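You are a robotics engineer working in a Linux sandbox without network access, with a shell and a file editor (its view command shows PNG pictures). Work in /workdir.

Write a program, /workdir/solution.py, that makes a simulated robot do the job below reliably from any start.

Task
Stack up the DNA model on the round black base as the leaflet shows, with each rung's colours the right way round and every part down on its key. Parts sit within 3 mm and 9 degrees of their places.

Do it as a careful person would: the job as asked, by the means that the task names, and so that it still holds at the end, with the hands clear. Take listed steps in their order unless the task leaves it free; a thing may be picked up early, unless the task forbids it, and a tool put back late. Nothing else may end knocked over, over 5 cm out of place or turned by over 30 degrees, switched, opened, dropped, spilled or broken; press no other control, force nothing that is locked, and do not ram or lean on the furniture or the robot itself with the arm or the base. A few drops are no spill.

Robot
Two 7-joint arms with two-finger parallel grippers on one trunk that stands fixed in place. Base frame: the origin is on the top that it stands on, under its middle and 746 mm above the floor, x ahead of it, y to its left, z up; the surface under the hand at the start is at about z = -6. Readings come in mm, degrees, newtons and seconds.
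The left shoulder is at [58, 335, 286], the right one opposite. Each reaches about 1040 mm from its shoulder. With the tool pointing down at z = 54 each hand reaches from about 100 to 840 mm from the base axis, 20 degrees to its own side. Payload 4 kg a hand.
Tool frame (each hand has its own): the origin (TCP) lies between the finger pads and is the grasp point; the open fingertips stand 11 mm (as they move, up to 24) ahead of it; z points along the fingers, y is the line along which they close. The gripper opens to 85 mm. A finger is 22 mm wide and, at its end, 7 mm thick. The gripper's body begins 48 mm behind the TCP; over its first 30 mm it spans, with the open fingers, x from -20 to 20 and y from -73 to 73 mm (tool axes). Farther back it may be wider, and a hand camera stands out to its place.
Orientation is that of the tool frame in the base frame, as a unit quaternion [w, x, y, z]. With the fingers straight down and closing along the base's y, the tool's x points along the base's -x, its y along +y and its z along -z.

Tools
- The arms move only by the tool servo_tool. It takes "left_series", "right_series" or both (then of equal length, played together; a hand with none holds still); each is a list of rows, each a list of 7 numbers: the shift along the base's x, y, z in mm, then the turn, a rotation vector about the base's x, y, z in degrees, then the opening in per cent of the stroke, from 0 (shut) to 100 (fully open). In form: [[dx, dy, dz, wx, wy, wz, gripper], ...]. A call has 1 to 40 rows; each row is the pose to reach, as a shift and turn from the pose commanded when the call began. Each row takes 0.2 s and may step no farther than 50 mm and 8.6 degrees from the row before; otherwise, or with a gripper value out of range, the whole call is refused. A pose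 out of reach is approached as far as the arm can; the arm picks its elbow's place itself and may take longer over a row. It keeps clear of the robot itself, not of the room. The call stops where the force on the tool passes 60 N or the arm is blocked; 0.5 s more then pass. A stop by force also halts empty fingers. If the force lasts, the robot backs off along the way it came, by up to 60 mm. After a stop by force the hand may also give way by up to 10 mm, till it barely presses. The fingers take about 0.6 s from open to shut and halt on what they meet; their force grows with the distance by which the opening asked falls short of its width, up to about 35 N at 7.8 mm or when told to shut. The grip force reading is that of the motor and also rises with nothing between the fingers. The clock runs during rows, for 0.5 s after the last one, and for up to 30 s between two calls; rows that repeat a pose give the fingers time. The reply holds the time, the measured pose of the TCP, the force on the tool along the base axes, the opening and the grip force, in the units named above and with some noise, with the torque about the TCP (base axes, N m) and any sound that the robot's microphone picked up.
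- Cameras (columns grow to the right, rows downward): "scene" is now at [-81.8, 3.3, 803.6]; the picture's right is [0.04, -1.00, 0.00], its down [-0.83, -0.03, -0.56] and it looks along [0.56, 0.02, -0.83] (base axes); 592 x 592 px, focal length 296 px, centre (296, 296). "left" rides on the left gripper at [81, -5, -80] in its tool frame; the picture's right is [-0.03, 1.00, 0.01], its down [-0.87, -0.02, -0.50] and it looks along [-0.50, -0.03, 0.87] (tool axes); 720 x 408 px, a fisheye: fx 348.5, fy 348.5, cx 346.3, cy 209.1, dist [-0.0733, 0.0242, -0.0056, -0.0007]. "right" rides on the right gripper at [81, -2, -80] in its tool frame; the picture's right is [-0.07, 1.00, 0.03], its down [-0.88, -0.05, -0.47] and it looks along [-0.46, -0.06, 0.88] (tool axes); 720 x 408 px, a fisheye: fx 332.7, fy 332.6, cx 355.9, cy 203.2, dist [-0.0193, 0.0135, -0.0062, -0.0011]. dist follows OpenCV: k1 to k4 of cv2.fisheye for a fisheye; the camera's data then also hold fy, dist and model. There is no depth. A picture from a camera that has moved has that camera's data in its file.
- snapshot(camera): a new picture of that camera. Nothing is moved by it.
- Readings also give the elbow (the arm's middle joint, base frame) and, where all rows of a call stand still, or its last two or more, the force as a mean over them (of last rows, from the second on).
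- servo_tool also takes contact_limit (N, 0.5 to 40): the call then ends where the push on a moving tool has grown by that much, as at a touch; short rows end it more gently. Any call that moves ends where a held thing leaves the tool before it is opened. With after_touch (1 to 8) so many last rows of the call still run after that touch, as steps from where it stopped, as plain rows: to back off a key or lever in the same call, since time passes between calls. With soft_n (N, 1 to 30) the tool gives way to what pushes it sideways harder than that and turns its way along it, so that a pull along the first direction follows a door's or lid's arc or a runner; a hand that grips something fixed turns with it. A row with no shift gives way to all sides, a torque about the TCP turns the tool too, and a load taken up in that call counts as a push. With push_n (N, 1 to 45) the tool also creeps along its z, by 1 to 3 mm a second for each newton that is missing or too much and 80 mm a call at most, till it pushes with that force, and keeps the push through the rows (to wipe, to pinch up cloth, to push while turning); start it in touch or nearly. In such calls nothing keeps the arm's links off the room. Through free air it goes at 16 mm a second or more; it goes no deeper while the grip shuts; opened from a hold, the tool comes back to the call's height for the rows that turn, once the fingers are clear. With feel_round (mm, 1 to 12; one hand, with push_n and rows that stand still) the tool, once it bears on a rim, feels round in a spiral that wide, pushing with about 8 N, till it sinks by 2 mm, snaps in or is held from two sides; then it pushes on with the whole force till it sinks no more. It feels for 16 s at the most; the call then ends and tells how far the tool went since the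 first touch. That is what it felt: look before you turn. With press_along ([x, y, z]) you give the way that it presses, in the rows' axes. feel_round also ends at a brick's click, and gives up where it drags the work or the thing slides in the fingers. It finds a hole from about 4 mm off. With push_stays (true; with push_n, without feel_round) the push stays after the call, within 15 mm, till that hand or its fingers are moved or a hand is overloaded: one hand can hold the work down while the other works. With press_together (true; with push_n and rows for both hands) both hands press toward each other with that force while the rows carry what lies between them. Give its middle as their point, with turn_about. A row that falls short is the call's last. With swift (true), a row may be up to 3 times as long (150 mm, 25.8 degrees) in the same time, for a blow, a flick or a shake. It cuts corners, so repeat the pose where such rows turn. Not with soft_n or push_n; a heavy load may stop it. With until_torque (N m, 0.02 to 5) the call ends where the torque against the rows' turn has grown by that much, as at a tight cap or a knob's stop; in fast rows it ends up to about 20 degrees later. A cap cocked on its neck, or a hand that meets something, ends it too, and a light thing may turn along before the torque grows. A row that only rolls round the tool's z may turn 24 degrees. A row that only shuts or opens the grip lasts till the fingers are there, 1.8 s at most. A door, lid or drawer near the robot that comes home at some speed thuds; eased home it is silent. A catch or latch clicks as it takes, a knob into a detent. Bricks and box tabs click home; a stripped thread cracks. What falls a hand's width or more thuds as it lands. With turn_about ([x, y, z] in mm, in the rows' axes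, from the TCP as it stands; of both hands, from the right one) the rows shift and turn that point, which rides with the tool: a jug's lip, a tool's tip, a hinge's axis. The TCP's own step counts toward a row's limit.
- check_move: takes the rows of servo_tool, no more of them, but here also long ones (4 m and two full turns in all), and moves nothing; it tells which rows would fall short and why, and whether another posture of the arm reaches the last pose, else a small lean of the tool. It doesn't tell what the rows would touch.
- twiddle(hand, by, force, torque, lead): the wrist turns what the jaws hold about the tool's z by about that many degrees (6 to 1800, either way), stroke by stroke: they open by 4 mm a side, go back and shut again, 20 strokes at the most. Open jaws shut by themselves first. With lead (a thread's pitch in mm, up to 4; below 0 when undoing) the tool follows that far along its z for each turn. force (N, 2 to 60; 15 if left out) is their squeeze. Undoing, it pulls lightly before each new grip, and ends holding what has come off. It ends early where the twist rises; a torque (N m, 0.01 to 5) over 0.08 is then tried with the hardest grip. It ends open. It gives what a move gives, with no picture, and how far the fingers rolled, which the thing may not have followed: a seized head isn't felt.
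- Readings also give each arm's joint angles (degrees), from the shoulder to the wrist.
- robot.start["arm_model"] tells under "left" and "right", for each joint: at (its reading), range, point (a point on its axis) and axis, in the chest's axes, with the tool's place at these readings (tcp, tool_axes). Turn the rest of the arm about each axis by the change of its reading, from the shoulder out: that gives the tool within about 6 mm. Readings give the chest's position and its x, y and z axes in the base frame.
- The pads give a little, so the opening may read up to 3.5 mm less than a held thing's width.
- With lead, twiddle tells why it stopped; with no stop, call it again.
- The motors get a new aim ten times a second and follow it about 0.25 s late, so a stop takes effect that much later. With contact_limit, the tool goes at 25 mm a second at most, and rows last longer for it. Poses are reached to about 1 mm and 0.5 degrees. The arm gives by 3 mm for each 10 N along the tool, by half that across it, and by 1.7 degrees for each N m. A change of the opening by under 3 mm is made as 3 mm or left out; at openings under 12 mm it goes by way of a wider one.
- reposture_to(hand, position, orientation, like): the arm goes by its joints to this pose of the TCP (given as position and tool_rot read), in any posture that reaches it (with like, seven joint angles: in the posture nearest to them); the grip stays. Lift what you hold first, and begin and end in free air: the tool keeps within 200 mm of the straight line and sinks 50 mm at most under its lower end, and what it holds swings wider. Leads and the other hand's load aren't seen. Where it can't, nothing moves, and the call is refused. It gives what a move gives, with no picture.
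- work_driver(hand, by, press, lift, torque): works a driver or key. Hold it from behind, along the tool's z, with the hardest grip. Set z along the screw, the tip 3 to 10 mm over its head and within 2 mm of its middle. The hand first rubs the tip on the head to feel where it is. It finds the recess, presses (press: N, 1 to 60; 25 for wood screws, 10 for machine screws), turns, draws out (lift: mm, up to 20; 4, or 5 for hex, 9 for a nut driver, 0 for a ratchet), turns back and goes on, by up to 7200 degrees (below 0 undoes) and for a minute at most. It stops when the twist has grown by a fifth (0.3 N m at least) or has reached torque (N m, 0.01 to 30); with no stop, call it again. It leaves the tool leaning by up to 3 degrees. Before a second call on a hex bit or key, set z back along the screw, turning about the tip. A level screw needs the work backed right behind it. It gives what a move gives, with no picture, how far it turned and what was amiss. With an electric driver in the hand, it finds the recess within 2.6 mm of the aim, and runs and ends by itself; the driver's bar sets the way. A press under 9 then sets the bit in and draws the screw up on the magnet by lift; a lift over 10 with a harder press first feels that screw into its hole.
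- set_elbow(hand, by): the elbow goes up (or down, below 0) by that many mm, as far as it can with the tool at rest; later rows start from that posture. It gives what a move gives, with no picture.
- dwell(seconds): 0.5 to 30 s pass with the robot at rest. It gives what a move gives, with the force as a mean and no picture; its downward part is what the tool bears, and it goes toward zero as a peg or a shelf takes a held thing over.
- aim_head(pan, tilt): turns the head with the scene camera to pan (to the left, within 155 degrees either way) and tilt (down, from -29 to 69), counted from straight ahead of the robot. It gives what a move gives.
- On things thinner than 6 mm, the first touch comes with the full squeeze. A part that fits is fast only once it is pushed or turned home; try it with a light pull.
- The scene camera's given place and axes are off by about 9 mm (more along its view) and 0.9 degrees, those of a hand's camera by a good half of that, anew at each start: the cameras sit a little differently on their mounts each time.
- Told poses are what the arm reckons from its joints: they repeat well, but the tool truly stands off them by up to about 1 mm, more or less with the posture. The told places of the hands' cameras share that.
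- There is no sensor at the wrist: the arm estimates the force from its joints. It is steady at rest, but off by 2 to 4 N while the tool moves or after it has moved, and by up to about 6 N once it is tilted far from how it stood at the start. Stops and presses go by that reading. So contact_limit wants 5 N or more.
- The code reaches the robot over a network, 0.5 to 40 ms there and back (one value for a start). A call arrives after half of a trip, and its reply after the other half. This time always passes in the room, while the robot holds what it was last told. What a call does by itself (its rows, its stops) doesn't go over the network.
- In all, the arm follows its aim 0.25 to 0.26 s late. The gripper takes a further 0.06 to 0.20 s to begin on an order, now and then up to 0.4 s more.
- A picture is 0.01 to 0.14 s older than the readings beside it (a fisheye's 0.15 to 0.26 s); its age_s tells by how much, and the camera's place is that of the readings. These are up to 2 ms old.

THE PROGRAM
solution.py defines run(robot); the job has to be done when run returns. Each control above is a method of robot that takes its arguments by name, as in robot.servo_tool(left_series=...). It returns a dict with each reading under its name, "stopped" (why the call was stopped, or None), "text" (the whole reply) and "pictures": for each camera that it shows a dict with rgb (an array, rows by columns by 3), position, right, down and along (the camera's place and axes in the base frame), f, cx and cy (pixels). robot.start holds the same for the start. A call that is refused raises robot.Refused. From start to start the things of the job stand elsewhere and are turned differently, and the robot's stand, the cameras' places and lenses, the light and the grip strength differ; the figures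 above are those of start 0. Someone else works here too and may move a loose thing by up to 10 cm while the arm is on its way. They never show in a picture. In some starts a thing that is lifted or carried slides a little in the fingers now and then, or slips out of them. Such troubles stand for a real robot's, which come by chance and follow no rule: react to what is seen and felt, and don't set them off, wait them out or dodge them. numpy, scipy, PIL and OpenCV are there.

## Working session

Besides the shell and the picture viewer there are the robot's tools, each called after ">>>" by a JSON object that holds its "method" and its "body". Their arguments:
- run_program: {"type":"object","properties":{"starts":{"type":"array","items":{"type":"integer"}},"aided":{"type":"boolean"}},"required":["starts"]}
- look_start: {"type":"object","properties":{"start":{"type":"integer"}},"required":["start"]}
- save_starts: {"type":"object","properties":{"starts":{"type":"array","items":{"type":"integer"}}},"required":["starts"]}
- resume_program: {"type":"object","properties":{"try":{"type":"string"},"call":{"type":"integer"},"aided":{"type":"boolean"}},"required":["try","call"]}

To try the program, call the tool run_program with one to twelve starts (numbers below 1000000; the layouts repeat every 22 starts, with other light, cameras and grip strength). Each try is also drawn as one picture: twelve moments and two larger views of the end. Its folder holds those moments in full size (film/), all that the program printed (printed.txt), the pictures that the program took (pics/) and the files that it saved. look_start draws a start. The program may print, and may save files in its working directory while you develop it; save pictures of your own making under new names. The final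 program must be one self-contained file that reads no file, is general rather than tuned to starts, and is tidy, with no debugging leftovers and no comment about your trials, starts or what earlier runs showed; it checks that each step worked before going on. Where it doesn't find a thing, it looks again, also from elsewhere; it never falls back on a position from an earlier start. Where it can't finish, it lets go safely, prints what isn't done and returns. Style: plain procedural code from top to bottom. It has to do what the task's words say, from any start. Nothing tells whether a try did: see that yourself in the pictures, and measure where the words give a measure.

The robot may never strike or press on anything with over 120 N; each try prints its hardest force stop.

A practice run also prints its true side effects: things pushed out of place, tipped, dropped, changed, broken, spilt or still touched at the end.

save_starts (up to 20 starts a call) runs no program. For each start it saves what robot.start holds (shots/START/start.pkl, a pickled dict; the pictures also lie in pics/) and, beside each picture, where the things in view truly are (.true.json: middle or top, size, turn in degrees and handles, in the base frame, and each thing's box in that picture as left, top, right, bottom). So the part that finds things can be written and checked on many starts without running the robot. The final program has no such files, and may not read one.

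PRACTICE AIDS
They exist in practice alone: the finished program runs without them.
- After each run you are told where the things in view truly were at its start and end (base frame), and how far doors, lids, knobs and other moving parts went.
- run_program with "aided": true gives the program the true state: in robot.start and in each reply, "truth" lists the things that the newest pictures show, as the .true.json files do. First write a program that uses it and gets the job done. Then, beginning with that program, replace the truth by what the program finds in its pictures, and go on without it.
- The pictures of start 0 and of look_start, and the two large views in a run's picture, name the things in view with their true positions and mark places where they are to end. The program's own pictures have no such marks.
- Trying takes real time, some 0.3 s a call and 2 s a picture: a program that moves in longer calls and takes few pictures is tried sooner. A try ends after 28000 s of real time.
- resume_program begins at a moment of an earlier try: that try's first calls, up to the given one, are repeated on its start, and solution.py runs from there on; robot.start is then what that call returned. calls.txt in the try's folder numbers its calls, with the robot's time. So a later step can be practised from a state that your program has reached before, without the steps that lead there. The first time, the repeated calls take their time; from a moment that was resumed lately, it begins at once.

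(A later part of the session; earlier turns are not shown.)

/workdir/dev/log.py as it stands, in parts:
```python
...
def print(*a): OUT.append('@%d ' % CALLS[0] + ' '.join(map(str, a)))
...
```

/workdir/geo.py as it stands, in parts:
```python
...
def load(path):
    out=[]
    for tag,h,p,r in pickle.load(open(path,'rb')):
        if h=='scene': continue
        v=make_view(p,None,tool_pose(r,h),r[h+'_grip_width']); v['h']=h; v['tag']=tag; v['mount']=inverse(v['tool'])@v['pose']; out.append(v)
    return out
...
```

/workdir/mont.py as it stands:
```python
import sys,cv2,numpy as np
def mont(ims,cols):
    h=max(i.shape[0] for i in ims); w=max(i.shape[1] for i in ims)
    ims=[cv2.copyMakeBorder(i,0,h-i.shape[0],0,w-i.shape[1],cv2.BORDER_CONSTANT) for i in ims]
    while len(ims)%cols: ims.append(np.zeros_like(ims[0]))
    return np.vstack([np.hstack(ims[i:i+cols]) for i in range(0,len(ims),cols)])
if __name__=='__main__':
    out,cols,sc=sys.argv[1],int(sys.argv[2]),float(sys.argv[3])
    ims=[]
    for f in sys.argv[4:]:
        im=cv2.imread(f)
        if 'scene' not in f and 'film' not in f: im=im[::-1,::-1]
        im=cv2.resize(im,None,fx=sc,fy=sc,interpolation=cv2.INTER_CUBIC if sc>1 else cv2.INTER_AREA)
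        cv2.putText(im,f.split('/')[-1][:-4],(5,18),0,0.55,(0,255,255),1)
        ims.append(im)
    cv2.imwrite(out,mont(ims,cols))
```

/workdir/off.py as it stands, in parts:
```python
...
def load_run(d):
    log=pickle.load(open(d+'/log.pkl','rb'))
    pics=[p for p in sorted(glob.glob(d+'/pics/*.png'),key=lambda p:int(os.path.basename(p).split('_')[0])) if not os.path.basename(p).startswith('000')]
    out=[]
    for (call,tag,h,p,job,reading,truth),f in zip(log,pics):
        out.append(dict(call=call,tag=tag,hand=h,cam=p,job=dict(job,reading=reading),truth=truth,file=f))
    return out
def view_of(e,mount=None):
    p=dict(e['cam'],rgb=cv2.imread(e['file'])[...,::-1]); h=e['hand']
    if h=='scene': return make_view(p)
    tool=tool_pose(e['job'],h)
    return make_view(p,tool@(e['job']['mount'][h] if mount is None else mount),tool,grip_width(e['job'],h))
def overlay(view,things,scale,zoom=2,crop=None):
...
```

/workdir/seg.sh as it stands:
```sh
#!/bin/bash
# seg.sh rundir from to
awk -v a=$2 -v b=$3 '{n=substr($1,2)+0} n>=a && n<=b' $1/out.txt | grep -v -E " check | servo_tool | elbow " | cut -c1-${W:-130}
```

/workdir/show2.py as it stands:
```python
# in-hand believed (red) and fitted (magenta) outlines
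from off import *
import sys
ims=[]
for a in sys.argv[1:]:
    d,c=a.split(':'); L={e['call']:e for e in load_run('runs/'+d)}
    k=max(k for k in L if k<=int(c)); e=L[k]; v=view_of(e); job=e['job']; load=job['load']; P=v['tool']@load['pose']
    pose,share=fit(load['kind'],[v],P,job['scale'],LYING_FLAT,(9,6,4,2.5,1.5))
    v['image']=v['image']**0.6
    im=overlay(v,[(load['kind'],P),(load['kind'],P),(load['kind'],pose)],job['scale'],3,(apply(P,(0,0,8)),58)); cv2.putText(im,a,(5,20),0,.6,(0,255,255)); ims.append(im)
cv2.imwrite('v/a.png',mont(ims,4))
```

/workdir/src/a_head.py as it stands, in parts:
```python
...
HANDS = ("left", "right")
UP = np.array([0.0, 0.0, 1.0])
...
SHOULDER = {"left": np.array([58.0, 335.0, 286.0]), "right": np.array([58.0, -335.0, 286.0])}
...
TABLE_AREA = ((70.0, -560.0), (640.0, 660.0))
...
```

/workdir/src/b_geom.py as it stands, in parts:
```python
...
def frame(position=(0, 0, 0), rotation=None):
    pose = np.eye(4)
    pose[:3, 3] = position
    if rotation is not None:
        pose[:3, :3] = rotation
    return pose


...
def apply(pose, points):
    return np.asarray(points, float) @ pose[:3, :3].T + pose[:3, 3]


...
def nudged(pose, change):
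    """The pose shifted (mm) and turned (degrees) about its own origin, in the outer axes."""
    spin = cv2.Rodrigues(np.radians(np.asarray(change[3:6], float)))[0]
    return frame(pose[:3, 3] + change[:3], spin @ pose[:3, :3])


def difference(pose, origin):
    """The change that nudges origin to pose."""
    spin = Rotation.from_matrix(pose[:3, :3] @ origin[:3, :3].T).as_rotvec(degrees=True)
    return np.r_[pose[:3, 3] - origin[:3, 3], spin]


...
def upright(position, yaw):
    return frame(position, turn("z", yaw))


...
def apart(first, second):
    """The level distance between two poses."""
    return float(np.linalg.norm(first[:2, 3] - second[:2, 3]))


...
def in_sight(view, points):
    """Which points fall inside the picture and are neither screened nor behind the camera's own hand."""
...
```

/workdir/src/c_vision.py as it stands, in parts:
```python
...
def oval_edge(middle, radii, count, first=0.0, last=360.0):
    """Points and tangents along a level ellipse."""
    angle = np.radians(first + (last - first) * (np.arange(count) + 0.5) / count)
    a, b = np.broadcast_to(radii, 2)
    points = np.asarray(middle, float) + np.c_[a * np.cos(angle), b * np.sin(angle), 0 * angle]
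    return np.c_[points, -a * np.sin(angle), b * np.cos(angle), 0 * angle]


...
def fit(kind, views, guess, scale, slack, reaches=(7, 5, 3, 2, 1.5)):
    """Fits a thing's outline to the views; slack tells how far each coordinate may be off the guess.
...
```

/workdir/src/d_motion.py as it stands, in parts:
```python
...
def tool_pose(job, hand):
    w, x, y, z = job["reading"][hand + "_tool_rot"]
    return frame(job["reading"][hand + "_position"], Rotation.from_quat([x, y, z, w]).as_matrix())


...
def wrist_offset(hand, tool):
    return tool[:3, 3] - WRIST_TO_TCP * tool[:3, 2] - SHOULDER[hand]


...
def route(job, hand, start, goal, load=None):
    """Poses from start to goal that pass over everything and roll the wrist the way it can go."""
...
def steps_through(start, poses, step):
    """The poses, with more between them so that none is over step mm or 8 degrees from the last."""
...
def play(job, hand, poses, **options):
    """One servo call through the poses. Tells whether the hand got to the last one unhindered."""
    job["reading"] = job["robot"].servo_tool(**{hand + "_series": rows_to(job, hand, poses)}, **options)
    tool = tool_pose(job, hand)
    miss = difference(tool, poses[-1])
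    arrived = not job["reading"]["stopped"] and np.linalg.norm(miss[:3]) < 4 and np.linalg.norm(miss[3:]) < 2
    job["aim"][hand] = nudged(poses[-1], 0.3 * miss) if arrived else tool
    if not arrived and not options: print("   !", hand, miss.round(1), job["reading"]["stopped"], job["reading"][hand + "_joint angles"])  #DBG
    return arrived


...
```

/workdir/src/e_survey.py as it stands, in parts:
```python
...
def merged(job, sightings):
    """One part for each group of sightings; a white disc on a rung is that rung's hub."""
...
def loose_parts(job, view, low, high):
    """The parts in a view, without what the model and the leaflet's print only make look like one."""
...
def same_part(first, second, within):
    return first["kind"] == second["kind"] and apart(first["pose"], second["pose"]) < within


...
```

View /workdir/v/a.png

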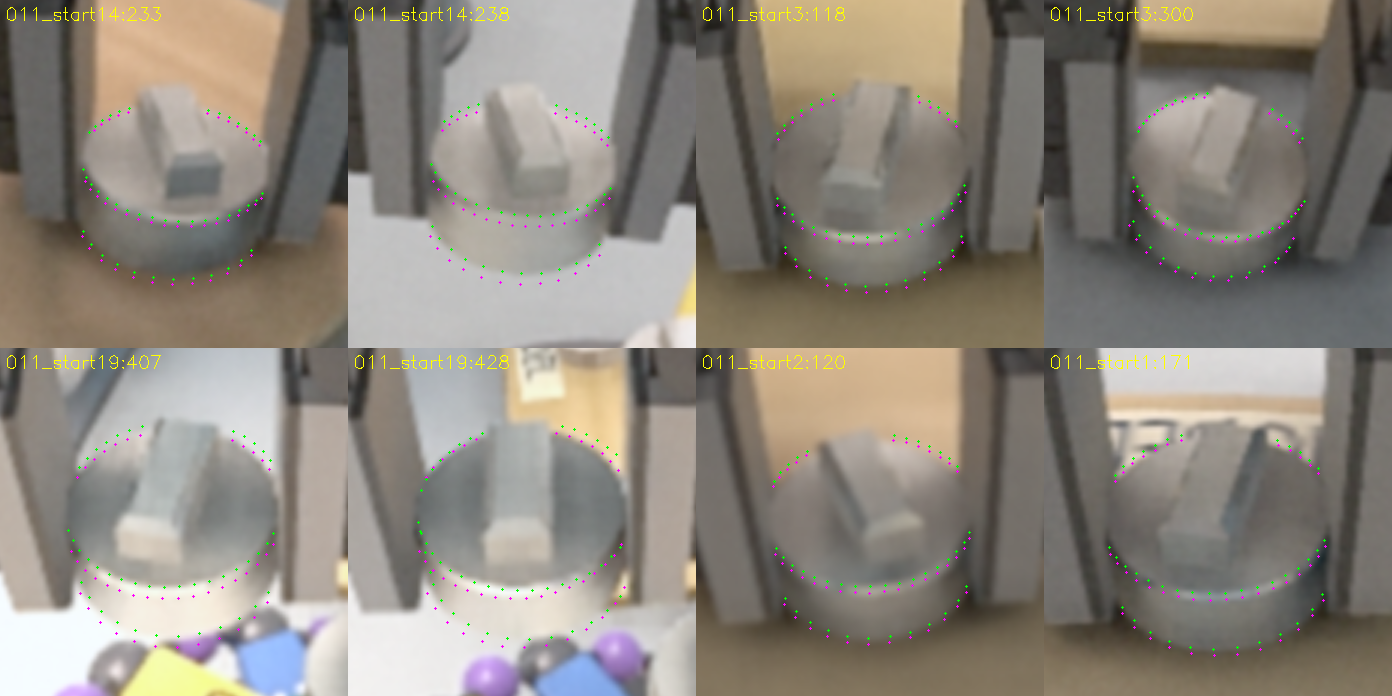

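```bash
cd /workdir && cat > t_sw.py <<'EOF'
from off import *
import sys
ims=[]
for i,d in enumerate(sys.argv[1:]):
    R=load_run(d)
    for j,h in enumerate(HANDS):
        im=np.full((180,680,3),255,np.uint8)
        for v in range(-40,41,20): cv2.line(im,(0,90-2*v),(680,90-2*v),(0,0,0) if v==0 else (210,210,210))
        for e in R:
            if e['hand']!=h: continue
            job=e['job']; w=wrist_offset(h,tool_pose(job,h)); a=w/np.linalg.norm(w); el=np.array(job['reading'][h+'_elbow'])-SHOULDER[h]
            left=np.cross(UP,a); left/=np.linalg.norm(left); top=np.cross(a,left); sg=np.sign(SHOULDER[h][1])
            q=job['reading'][h+'_joint angles']
            for v,c in ((sg*np.degrees(np.arctan2(el@left,el@top)),(0,0,255)),((abs(el[1]+SHOULDER[h][1]-job['alcove'])-470)/5,(255,0,0)),(sg*q[2]/2,(0,160,0))):
                cv2.circle(im,(e['call'],int(90-2*np.clip(v,-44,44))),2,c,-1)
        cv2.putText(im,d[5:]+h,(5,12),0,.4,(0,0,0)); cv2.rectangle(im,(0,0),(679,179),(0,0,0)); ims.append(im)
cv2.imwrite('v/a.png',mont(ims,2))
EOF
python3 t_sw.py runs/012_start{11,19,3,15,2}
```

```text
(no output)
```

View /workdir/v/a.png

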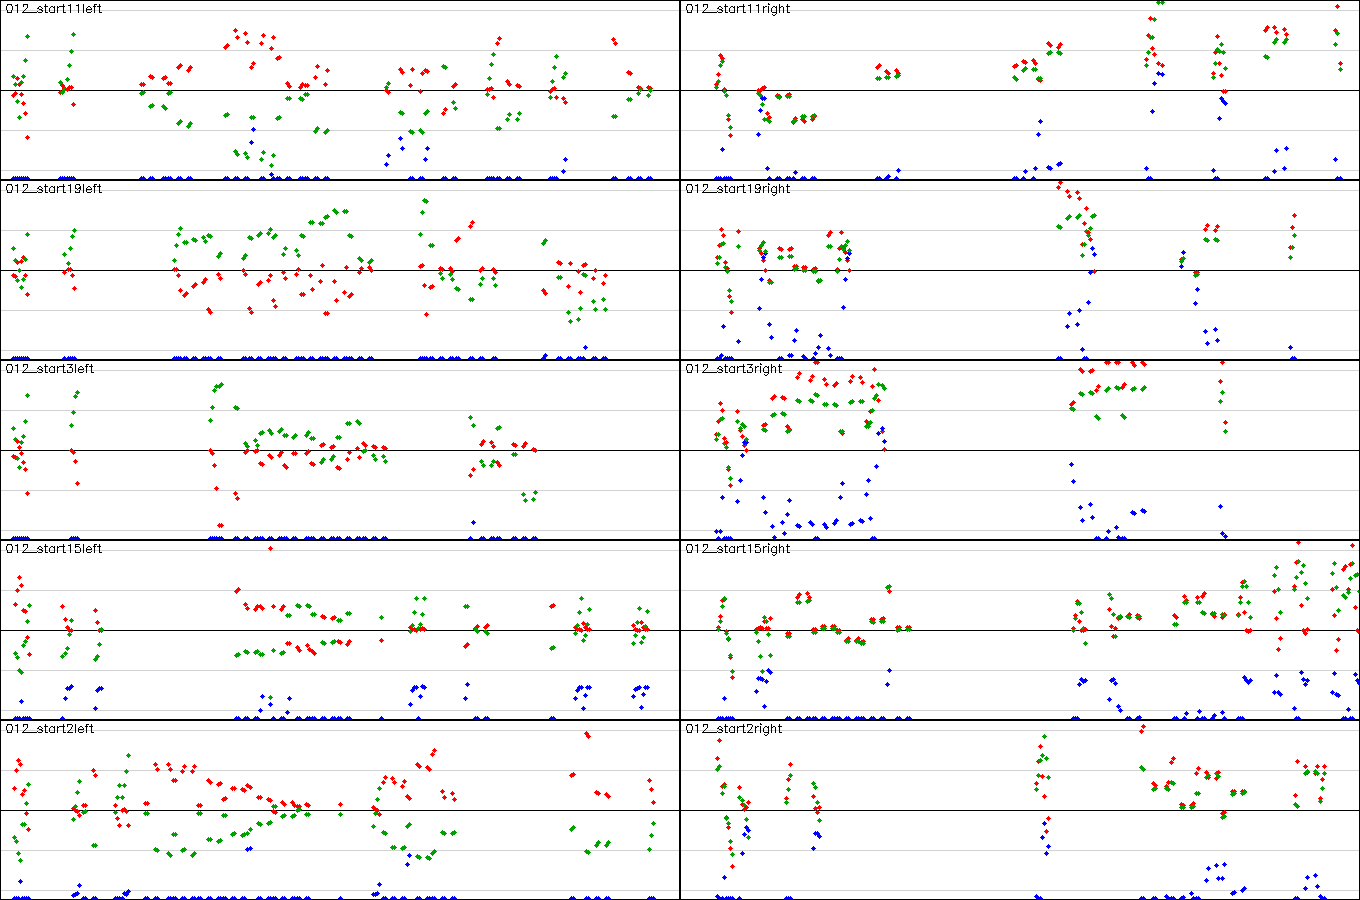

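```bash
cd /workdir && cat > t_ik.py <<'EOF'
from off import *
import sys
np.set_printoptions(suppress=True,linewidth=200,precision=1)
def arm_at(model,q):
    P=frame((0,0,286)); pts=[]; axs=[]
    for p,a,d in zip(np.array(model['point']),np.array(model['axis']),q-np.array(model['at'])):
        pts.append(apply(P,p)); axs.append(P[:3,:3]@a); P=P@nudged(frame(p),np.r_[0,0,0,a*d])@frame(-p)
    return np.array(pts),np.array(axs),P@frame(model['tcp'],np.array(model['tool_axes']).T)
def predict(model,q,start,poses,W=np.ones(7)):
    q=np.array(q,float)
    for p in steps_through(start,poses,15):
      ch=difference(p,start); start=p
      for _ in range(2):
        pts,axs,T=arm_at(model,q)
        J=np.c_[np.radians(np.cross(axs,T[:3,3]-pts)),axs].T
        q=q+W*(np.linalg.pinv(J*W)@ch)/2
    return q
if __name__=='__main__':
 for d in sys.argv[1:]:
    n=int(d.split('start')[1]); M=pickle.load(open('shots/%d/start.pkl'%n,'rb'))['arm_model']; R=load_run(d); k=0
    for a,b in zip(R,R[1:]):
        h=a['hand']
        if h==b['hand']!='scene' and b['call']-a['call']<=4 and b['tag'][1] in('calibrate','survey','views_of_model') and not any(l.startswith('@%d '%c) and 'elbow' in l for l in open(d+'/out.txt') for c in range(a['call'],b['call'])):
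            q0,q1=(np.array(e['job']['reading'][h+'_joint angles']) for e in (a,b)); A,B=tool_pose(a['job'],h),tool_pose(b['job'],h)
            q=predict(M[h],q0,A,route(b['job'],h,A,B)); k+=1
            if k<22: print(h[0],b['call'],q0[[0,1,2,6]],'d',(q1-q0)[[0,1,2,6]],'err',(q-q1)[[0,1,2,6]],'elbow',arm_at(M[h],q)[0][3]-b['job']['reading'][h+'_elbow'])
EOF
python3 t_ik.py runs/012_start19; grep -h " elbow " runs/012_start{15,2,1}/out.txt | cut -c1-130 | head -8
```

```text
l 15 [61.5  7.4 21.5  6.1] d [  4.6  17.5 -11.9  21.6] err [0.5 0.1 1.2 1.7] elbow [-1.  -1.  -0.1]
l 17 [66.1 24.9  9.6 27.7] d [-39.9 -10.  -20.3  54.8] err [ 5.  -1.   5.2  1.7] elbow [-10.2  -5.5   1.7]
l 19 [ 26.2  14.9 -10.7  82.5] d [-17.6 -24.3  10.2   7.5] err [ 0.9 -0.5  0.3  0.4] elbow [-3.4  1.2 -0.2]
l 21 [ 8.6 -9.4 -0.5 90. ] d [ 17.2  20.  -16.5 -97.6] err [-5.3  0.1 -7.6 -5.4] elbow [1.6 7.3 0. ]
l 23 [ 25.8  10.6 -17.   -7.6] d [ -3.7  19.7   7.3 -14.2] err [ 0.3  0.1  0.  -0.3] elbow [ 0.  -1.8 -0.6]
l 25 [ 22.1  30.3  -9.7 -21.8] d [ 35.  -10.1  19.9 -57.9] err [-1.3 -0.7 -0.7  1.3] elbow [-0.2  6.2  2.2]
l 27 [ 57.1  20.2  10.2 -79.7] d [ 43.5   1.   25.8 -35.6] err [ 2.4 -0.8  2.1 -2. ] elbow [-5.1  5.9  2.1]
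r 39 [67.5 42.9 -6.2 -3.7] d [ 6.5 12.5 -6.  34.2] err [0.1 0.1 0.4 0.2] elbow [-0.7  0.3 -0.6]
r 41 [ 74.   55.4 -12.2  30.5] d [-18.7  -8.2 -13.7  36.2] err [-0.4 -0.4 -1.1 -1.2] elbow [ 0.3 -3.1  1.9]
r 43 [ 55.3  47.2 -25.9  66.7] d [-10.3  -9.5  -0.2 -24.6] err [ 0.  -0.   0.3  0.4] elbow [-0.4 -0.1 -0.1]
r 45 [ 45.   37.7 -26.1  42.1] d [ 24.8   6.8  23.3 -44.5] err [ 1.1 -0.3  0.9 -0.4] elbow [-6.   0.1  1.8]
r 47 [69.8 44.5 -2.8 -2.4] d [ -6.1  15.9   4.3 -26. ] err [ 0.2 -0.2  0.2  0.5] elbow [-1.5 -0.4  1.9]
r 49 [ 63.7  60.4   1.5 -28.4] d [ 18.8 -14.2  18.6 -47.7] err [-1.  -0.8 -1.2  0. ] elbow [ 4.4 -4.9  4.5]
r 51 [ 82.5  46.2  20.1 -76.1] d [ 17.1   0.2  11.2 -12.8] err [ 0.3 -0.4  0.4 -0.2] elbow [-1.5 -2.6  1.9]
l 68 [   0.3    4.3   15.2 -110.1] d [  3.6  -5.9  -8.3 214.6] err [0.8 0.1 1.  0.2] elbow [1.3 0.3 0.6]
l 70 [  3.9  -1.6   6.9 104.5] d [-14.1   0.8  15.1  13. ] err [ 0.  -0.4  0.2 -0.1] elbow [-3.1 -0.4 -0.2]
l 72 [-10.2  -0.8  22.  117.5] d [-12.4   4.6  11.5   0.6] err [ 0.1 -0.1  0.5  0.2] elbow [-0.1 -0.4  0.7]
l 74 [-22.6   3.8  33.5 118.1] d [-10.1   9.    5.6   2.1] err [0.2 0.1 0.6 0.7] elbow [0.7 0.3 0.4]
r 81 [ 48.   26.1 -19.6  16.3] d [-14.1  -9.6  -4.6  12.5] err [ 0.1 -0.1  0.2  0.3] elbow [-0.4 -0.   0.5]
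r 83 [ 33.9  16.5 -24.2  28.8] d [-19.6  -9.3  -3.1  25. ] err [ 0.7 -0.1  0.3 -0.3] elbow [-1.   1.  -0.1]
r 85 [ 14.3   7.2 -27.3  53.8] d [-16.4  -7.7   9.   31.7] err [ 0.1 -0.1  0.1  0.2] elbow [-0.5 -0.5 -0.4]
@2    elbow left [ 113. -240.  331.] 420 -> [109.0, 230.8, 692.0] [-123.8, -14.3, -116.4, 76.2, -12.9, 97.1, -175.0]
@272    elbow left [290. -69. 300.] 372 -> [224.1, 205.0, 651.9] [38.9, 29.7, -20.4, 104.3, 13.7, 48.4, 71.7]
@620    elbow right [170. -83. 376.] 418 -> [138.9, -354.0, 699.1] [-10.9, 12.0, -57.4, 129.0, 1.2, 32.9, 39.0]
@630    elbow right [108. -68. 401.] 410 -> [159.8, -388.8, 690.0] [-26.9, 16.6, -44.9, 47.9, 17.6, 94.9, -8.5]
@674    elbow right [162. -77. 381.] 419 -> [135.0, -348.8, 700.1] [-8.4, 11.2, -54.2, 129.0, -0.8, 33.1, 41.3]
@765    elbow right [ 155. -107.  375.] 394 -> [208.1, -388.0, 675.0] [-19.4, 22.6, -24.1, 135.7, 11.8, 29.1, -42.9]
@814    elbow right [110. -74. 399.] 410 -> [161.1, -389.1, 690.1] [-26.9, 16.7, -45.4, 47.8, 18.2, 95.0, -9.0]
@6    elbow right [ 89. -68. 405.] 416 -> [134.1, -378.1, 696.6] [-27.8, 12.8, -52.3, 76.3, 10.1, 95.7, 157.2]
```

```bash
cd /workdir && grep -E "^@(29[0-9]|3[0-4][0-9]|35[0-9]) " runs/012_start2/out.txt | grep -v " check" | cut -c1-220 | awk '!/lower/ || (n++%3==0)' | head -32; grep -E "^ *(34[0-3])\b" runs/012_start2/calls.txt | cut -c1-300;  python3 - <<'EOF'
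import pickle
for n in (19,3,11,17,0,9):
    s=pickle.load(open('/workdir/shots/%d/start.pkl'%n,'rb')); print(n,s['right_elbow'],s['left_elbow'])
EOF
python3 show2.py 012_start2:308 012_start2:340 012_start2:95 012_start19:150 012_start11:455 012_start15:349 012_start15:381 012_start19:385
```

```text
@294   sits [ 0.11 -1.2   0.79  1.52  1.29  0.77] 0.82
@294 LEVEL 6 green 437.4
@299   loose green left [ 266.1 -250.2    1.1] 173.8 tilt 1.4 0.8
@300   plan left True False 0 lean 0
@302   grip [ 0.4  0.2 -0.1  0.1 -0.1  0.1] None
@308   hand [-0.23 -0.07  0.11] 0.64 24.8
@308   base [ 0.02  0.4  -0.    1.07] 0.68
@308   top spacer [-0.06 -0.1   0.21  0.86] 0.71
@311   lower (0, 0, 4) False True 5.0 off 0.4 0.1
@320   lower (-1.2, 0, 5) True True 5.3 off 0.2 -0.5
@329   lower (0, 1.2, 7) False True 5.1 off 0.3 0.2
@338   lower (0, -1.2, 7) True True 5.2 off -0.0 -0.3
@339   NOT IN
@341    ! left [ 0.1 -1.3  7.1 -0.   0.2  0.1] None [68.4, 38.0, -0.5, 108.0, 0.4, 34.2, -69.1]
@342    ! left [-0.1  2.3 -7.5  0.1  0.1 -0.1] None [62.2, 38.9, -0.9, 103.9, 0.7, 37.5, -63.4]
@343    ! left [ 0.  -1.4  6.8 -0.  -0.1 -0.1] None [69.0, 38.0, -0.1, 108.0, 0.4, 34.1, -69.3]
@344    ! left [-0.1  0.7 -6.6  0.1  0.2  0. ] None [62.7, 38.8, -0.5, 103.8, 0.7, 37.5, -63.6]
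@345    ! left [ 0.  -0.7  6.6  0.1 -0.1  0.1] None [69.1, 38.0, 0.1, 108.1, 0.3, 34.0, -69.2]
@346    ! left [ 0.   1.2 -6.6  0.   0.1 -0.1] None [62.8, 38.8, -0.3, 104.0, 0.6, 37.4, -63.4]
@349   laid [-0.5 -1.2  6.8  0.1  0.3  0.2] [415.  76.  -7.]
340 509.4 s snapshot
341 512.5 s servo_tool
342 514.0 s servo_tool
343 515.7 s servo_tool
19 [172.9, -217.1, 675.1] [180.1, 356.0, 687.9]
3 [162.1, -262.0, 688.0] [187.0, 260.2, 681.2]
11 [179.0, -190.9, 665.0] [95.9, 334.0, 704.8]
17 [171.1, -217.2, 675.7] [189.1, 369.1, 684.0]
0 [250.0, -397.0, 656.1] [299.0, 452.0, 610.1]
9 [181.1, -207.1, 669.9] [138.1, 361.0, 698.0]Traceback (most recent call last):
  File "/workdir/show2.py", line 7, in <module>
    k=max(k for k in L if k<=int(c)); e=L[k]; v=view_of(e); job=e['job']; load=job['load']; P=v['tool']@load['pose']
                                                                                                        ~~~~^^^^^^^^
TypeError: 'NoneType' object is not subscriptable
```

View /workdir/v/a.png

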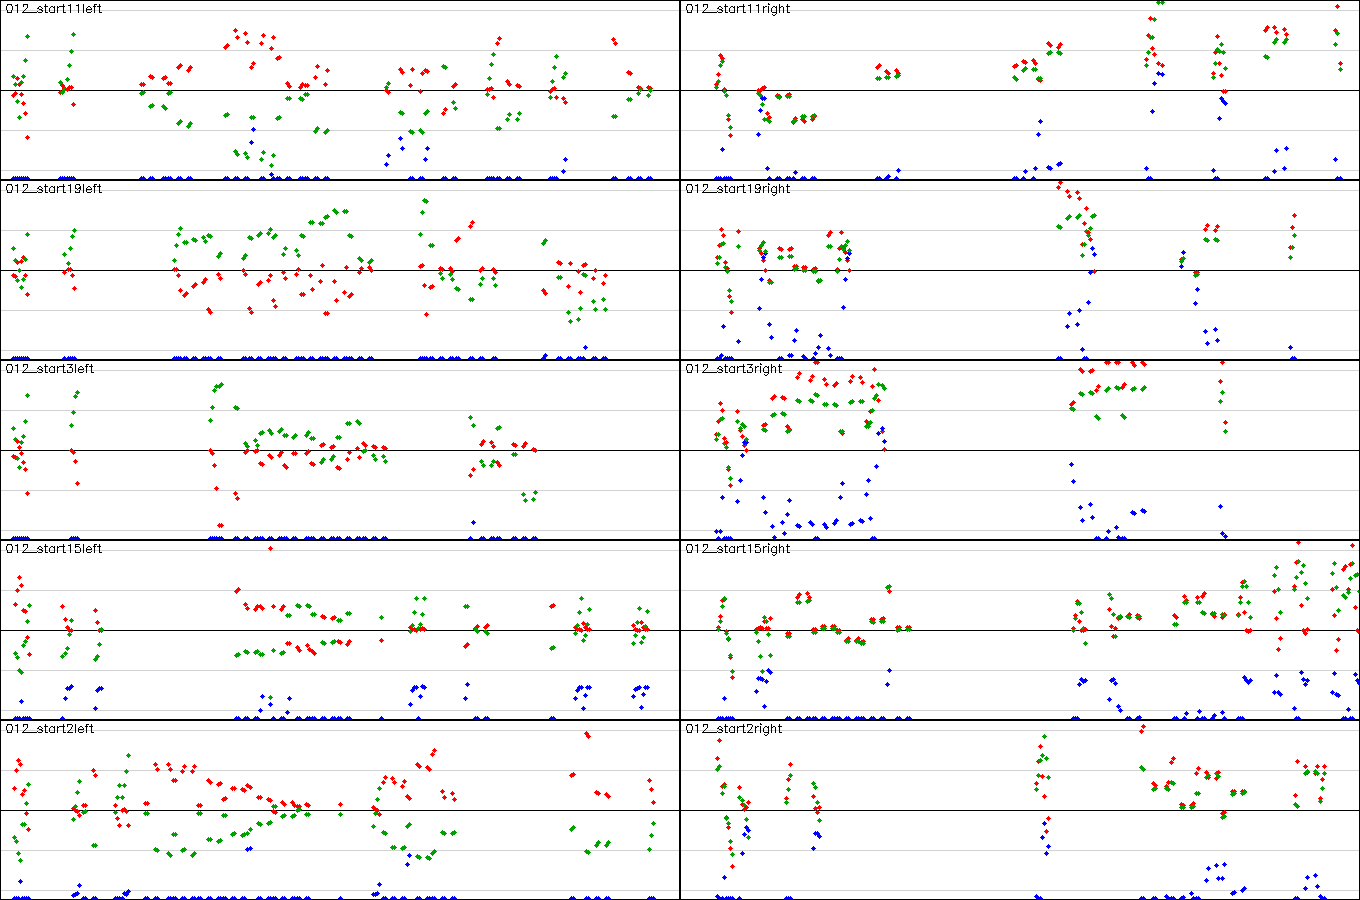

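```bash
cd /workdir && grep -h -E "laid|SLIPPED|NOT IN" runs/012_start{19,11,15,2}/out.txt | grep -A1 -E "SLIP|NOT" | grep laid; python3 - <<'EOF'
from off import *
R=load_run('runs/012_start2')
for e in R:
    if e['call'] in(299,340): print(e['call'],[(t['name'][:7],t['centre']) for t in e['truth'] if t['centre'][1]<0],[(p['kind'],p['pose'][:3,3].round().tolist()) for p in e['job']['parts'] if p['pose'][1,3]<0])
for d in ('19','15'):
  print([e['call'] for e in load_run('runs/012_start'+d) if e['job']['load'] and 340<e['call']<400])
EOF
./seg.sh runs/012_start19 370 410; python3 show2.py 012_start2:308 012_start2:340 012_start2:95 012_start19:150 012_start11:455 012_start15:381
```

```text
@152   laid [ 0.4  0.7  2.8  0.1  0.3 -0.1] [390. 226.  -7.]
@458   laid [ 0.2 -0.1  1.2 -0.1 -0.2  0.2] [190. -67.   4.]
@385   laid [ 0.4  0.1  4.8  0.1 -0.1  0.1] [ 290. -140.    0.]
@98   laid [-0.2 -0.1  2.7 -0.1  0.3 -0. ] [215. -74.   1.]
@349   laid [-0.5 -1.2  6.8  0.1  0.3  0.2] [415.  76.  -7.]
299 [('green a', [265.0, -251.0, 11.0]), ('helix s', [151.0, -297.0, 1.0]), ('green a', [220.0, -70.0, 11.0]), ('green a', [264.0, -178.0, 11.0]), ('right h', [233.0, -143.0, -3.0])] [('green', [265.0, -177.0, -0.0]), ('green', [266.0, -250.0, -0.0]), ('green', [277.0, -114.0, 1.0]), ('spacer', [151.0, -297.0, -9.0])]
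340 [('helix s', [151.0, -297.0, 1.0]), ('green a', [220.0, -70.0, 11.0]), ('green a', [264.0, -178.0, 11.0])] [('green', [265.0, -177.0, -0.0]), ('green', [277.0, -114.0, 1.0]), ('spacer', [151.0, -297.0, -9.0])]
[359, 361, 387, 389]
[347, 349, 381]
@371   sits [-0.13 -0.95 -0.18 -0.5  -2.98  0.18] 0.66
@371 LEVEL 9 spacer 527.0
@380   loose spacer right [203.4 373.4   4. ] -84.5 tilt 2.3 0.79
@381   plan right True False 40 lean 12
@383   grip [-0.4  0.1 -0.1  0.2 -0.   0.1] None
@389   hand [ 0.05  0.12 -0.01] 0.73 26.2
@389   base [ 0.7   0.24  0.01 -0.35] 0.89
@389   top green [-0.53 -0.94  0.15  0.3 ] 0.89
@392   lower (0, 0, 4) False True -1.2 off 0.4 -0.2
@399   sits [  2.67  -2.68   1.02 -17.04 -17.99  -2.18] 0.6
@406   inspect right [-0.56  0.26 -0.04  0.47] 0.68
@406   sits [-0.72 -0.83 -0.55 -0.16  0.7  -0.41] 0.75
@406   sits [-0.72 -0.83 -0.55 -0.16  0.7  -0.41] 0.75
```

View /workdir/v/a.png

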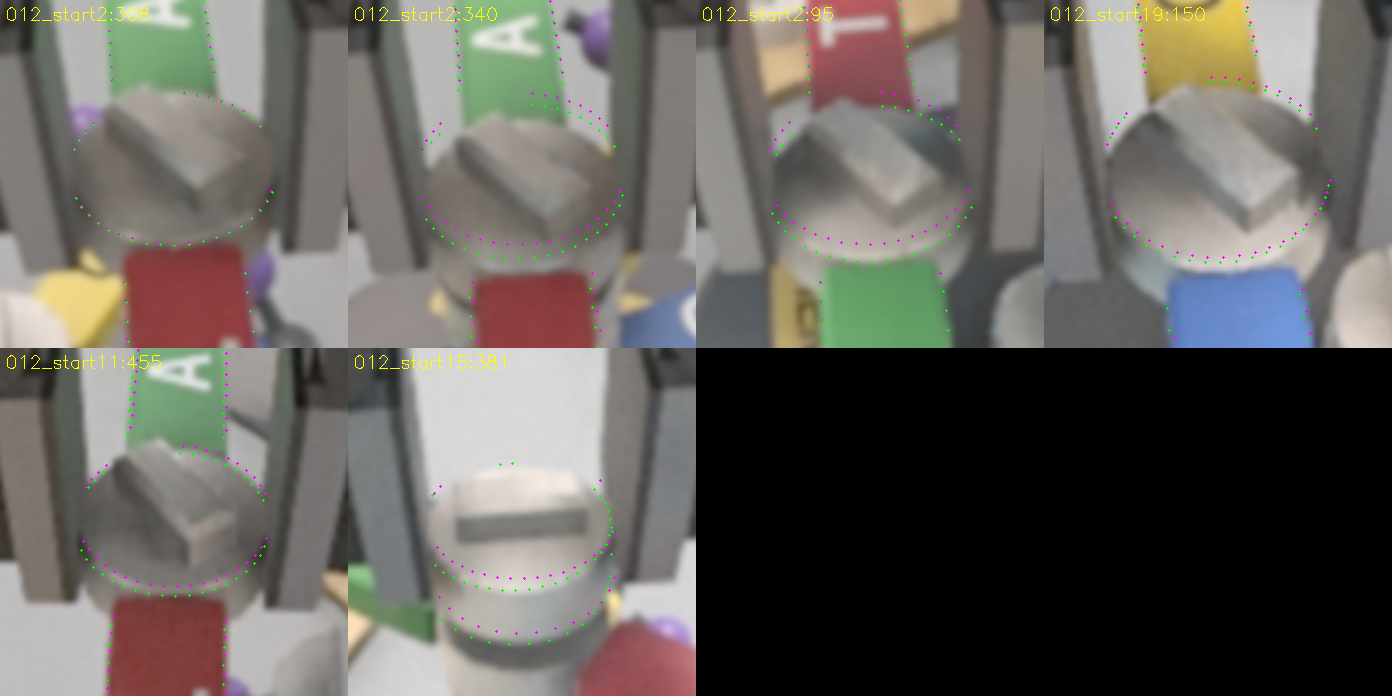

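```bash
cd /workdir
cat > show3.py <<'EOF'
# truth outlines (red), job parts (green); run:call
from off import *
import sys
def true_parts(e):
    s=e['job']['scale']; out=[]
    for t in e['truth']:
        if 'rung' in t['name'] or 'spacer' in t['name']:
            k='spacer' if 'spacer' in t['name'] else 'green' if 'green' in t['name'] else 'blue'
            out.append((k,upright((*t['centre'][:2],t['centre'][2]-(8 if k=='spacer' else 10.3)*s),t['yaw']+180*(k=='blue')),t['tilt']))
    return out
if __name__=='__main__':
  ims=[]; r=int(os.environ.get('R',100)); z=float(os.environ.get('Z',1.7))
  for a in sys.argv[1:]:
    d,c=a.split(':'); L={e['call']:e for e in load_run('runs/'+d)}
    k=max(k for k in L if k<=int(c)); e=L[k]; v=view_of(e)
    im=overlay(v,[] if os.environ.get('N') else [(p['kind'],p['pose']) for p in e['job']['parts']],e['job']['scale'],z,(apply(v['tool'],(0,0,float(os.environ.get('D',70)))),r) if r else None); cv2.putText(im,a,(5,20),0,.5,(0,255,255)); ims.append(im)
  cv2.imwrite('v/a.png',mont(ims,int(os.environ.get('C',4))))
EOF
python3 show3.py 012_start15:{663,665,553,496} 012_start14:377 012_start19:399 012_start17:{380,382}; grep -E "^@(606|525) " runs/012_start{15,11}/out.txt | grep servo | cut -c1-230
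```

```text
runs/012_start15/out.txt:@606    servo_tool ["right hand out of reach, approached as far as the arm can: row 12 (row 12: the arm would meet the robot's body; short by 12.0 mm and 1.0 degrees)"]
runs/012_start11/out.txt:@525    servo_tool ["right hand out of reach, approached as far as the arm can: row 7 (row 7: the arm would meet the robot's body; short by 14.0 mm and 2.0 degrees)", 'hardest press of base, trunk or arm s
```

View /workdir/v/a.png

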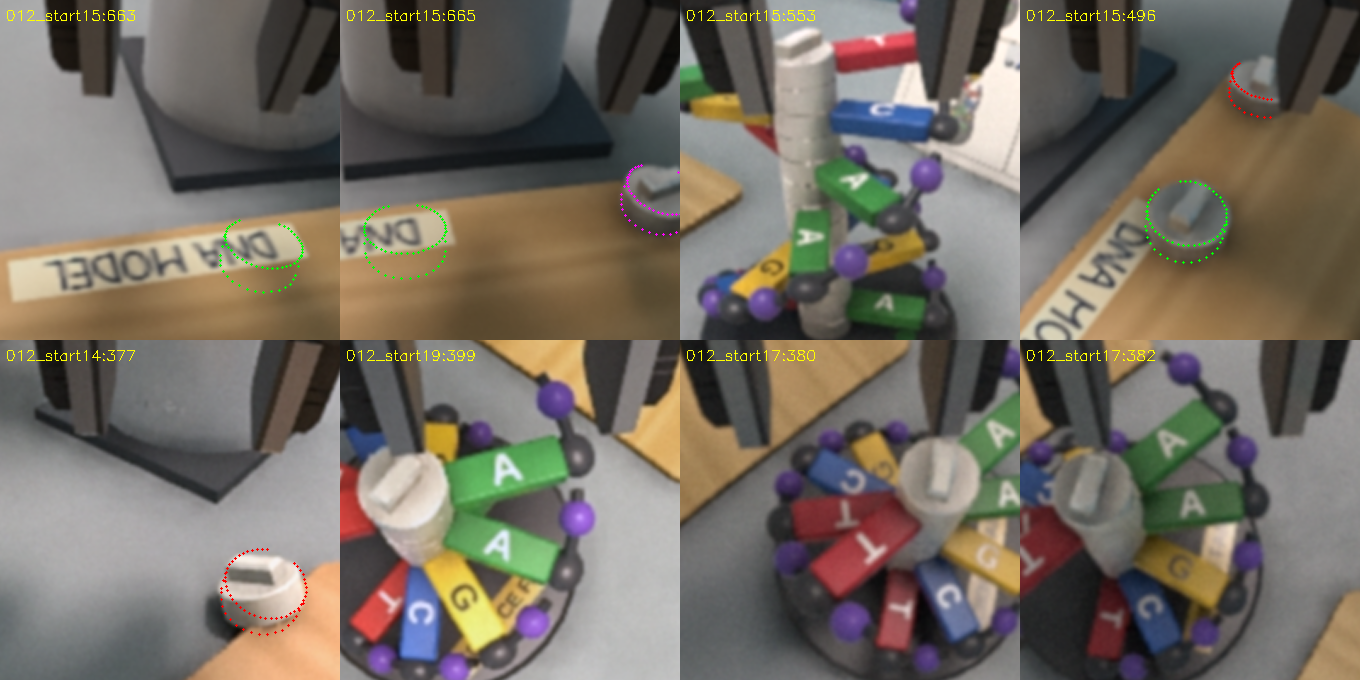

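```bash
cd /workdir && cat > t_sv.py <<'EOF'
import off
from off import *
from show3 import true_parts
import sys,itertools
np.set_printoptions(suppress=True,linewidth=200,precision=2)
rows=[]
for d in sys.argv[1:]:
    R=load_run(d)
    for is_s,g in itertools.groupby(R,key=lambda e:'survey' in e['tag']):
        if not is_s: continue
        g=list(g); job=g[-1]['job']; S=[]; V=[]; T={}
        for e in g:
            v=view_of(e); V.append(v); c=v['pose'][:3,3]+290*v['pose'][:3,2]
            low,high=np.maximum(c[:2]-300,TABLE_AREA[0]),np.minimum(c[:2]+300,TABLE_AREA[1])
            S+=[(p,v) for p in loose_parts(job,v,low,high)]
            for k,p,t in true_parts(e):
                if p[2,3]<job['table']+20: T[tuple(p[:2,3])]=(k,p,t)
        P=merged(job,S)
        for p in P:
            if p['kind']!='spacer': continue
            ok=any(k==p['kind'] and apart(q,p['pose'])<10 for k,q,t in T.values())
            sh=sorted([s['share'] for s,v in S if same_part(s,p,16)],reverse=True)
            vs=sorted([v for v in V if in_sight(v,apply(p['pose'],oval_edge((0,0,10),13,8)[:,:3])).all()],key=lambda v:np.linalg.norm(v['pose'][:3,3]-p['pose'][:3,3]))[:3]
            fs=[fit('spacer',[v],p['pose'],job['scale'],(3,3,1,3,3,1),(3,2,1.5))[1] for v in vs]
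            if not ok or len(sh)<2 or sh[0]<.8: print(d[9:],g[0]['call'],ok,p['pose'][:3,3].round(),np.array(sh[:3]),np.array(fs))
            rows.append(ok)
        for k,q,t in T.values():
            if not any(k==p['kind'] and apart(q,p['pose'])<10 for p in P): print(d[9:],g[0]['call'],'MISSED',k,q[:3,3].round(),t)
print(len(rows),sum(rows))
EOF
(OMP_NUM_THREADS=1 python3 t_sv.py runs/012_start{1,11,14,15,17} > v/o0.txt &  OMP_NUM_THREADS=1 python3 t_sv.py runs/012_start{19,2,21,3,5,8,9} > v/o1.txt; wait); cat v/o0.txt v/o1.txt | sort -k3,3
```

```text
48 47
81 81
start15 675 False [154. 300.  -4.] [0.65] [0.64 0.41 0.67]
start14 62 True [ 155. -243.    1.] [0.75 0.75 0.7 ] [0.73 0.71 0.63]
start19 163 True [ 200. -201.   -5.] [0.75 0.7 ] [0.77 0.64]
start19 408 True [ 201. -200.   -3.] [0.75 0.65] [0.73 0.65]
```

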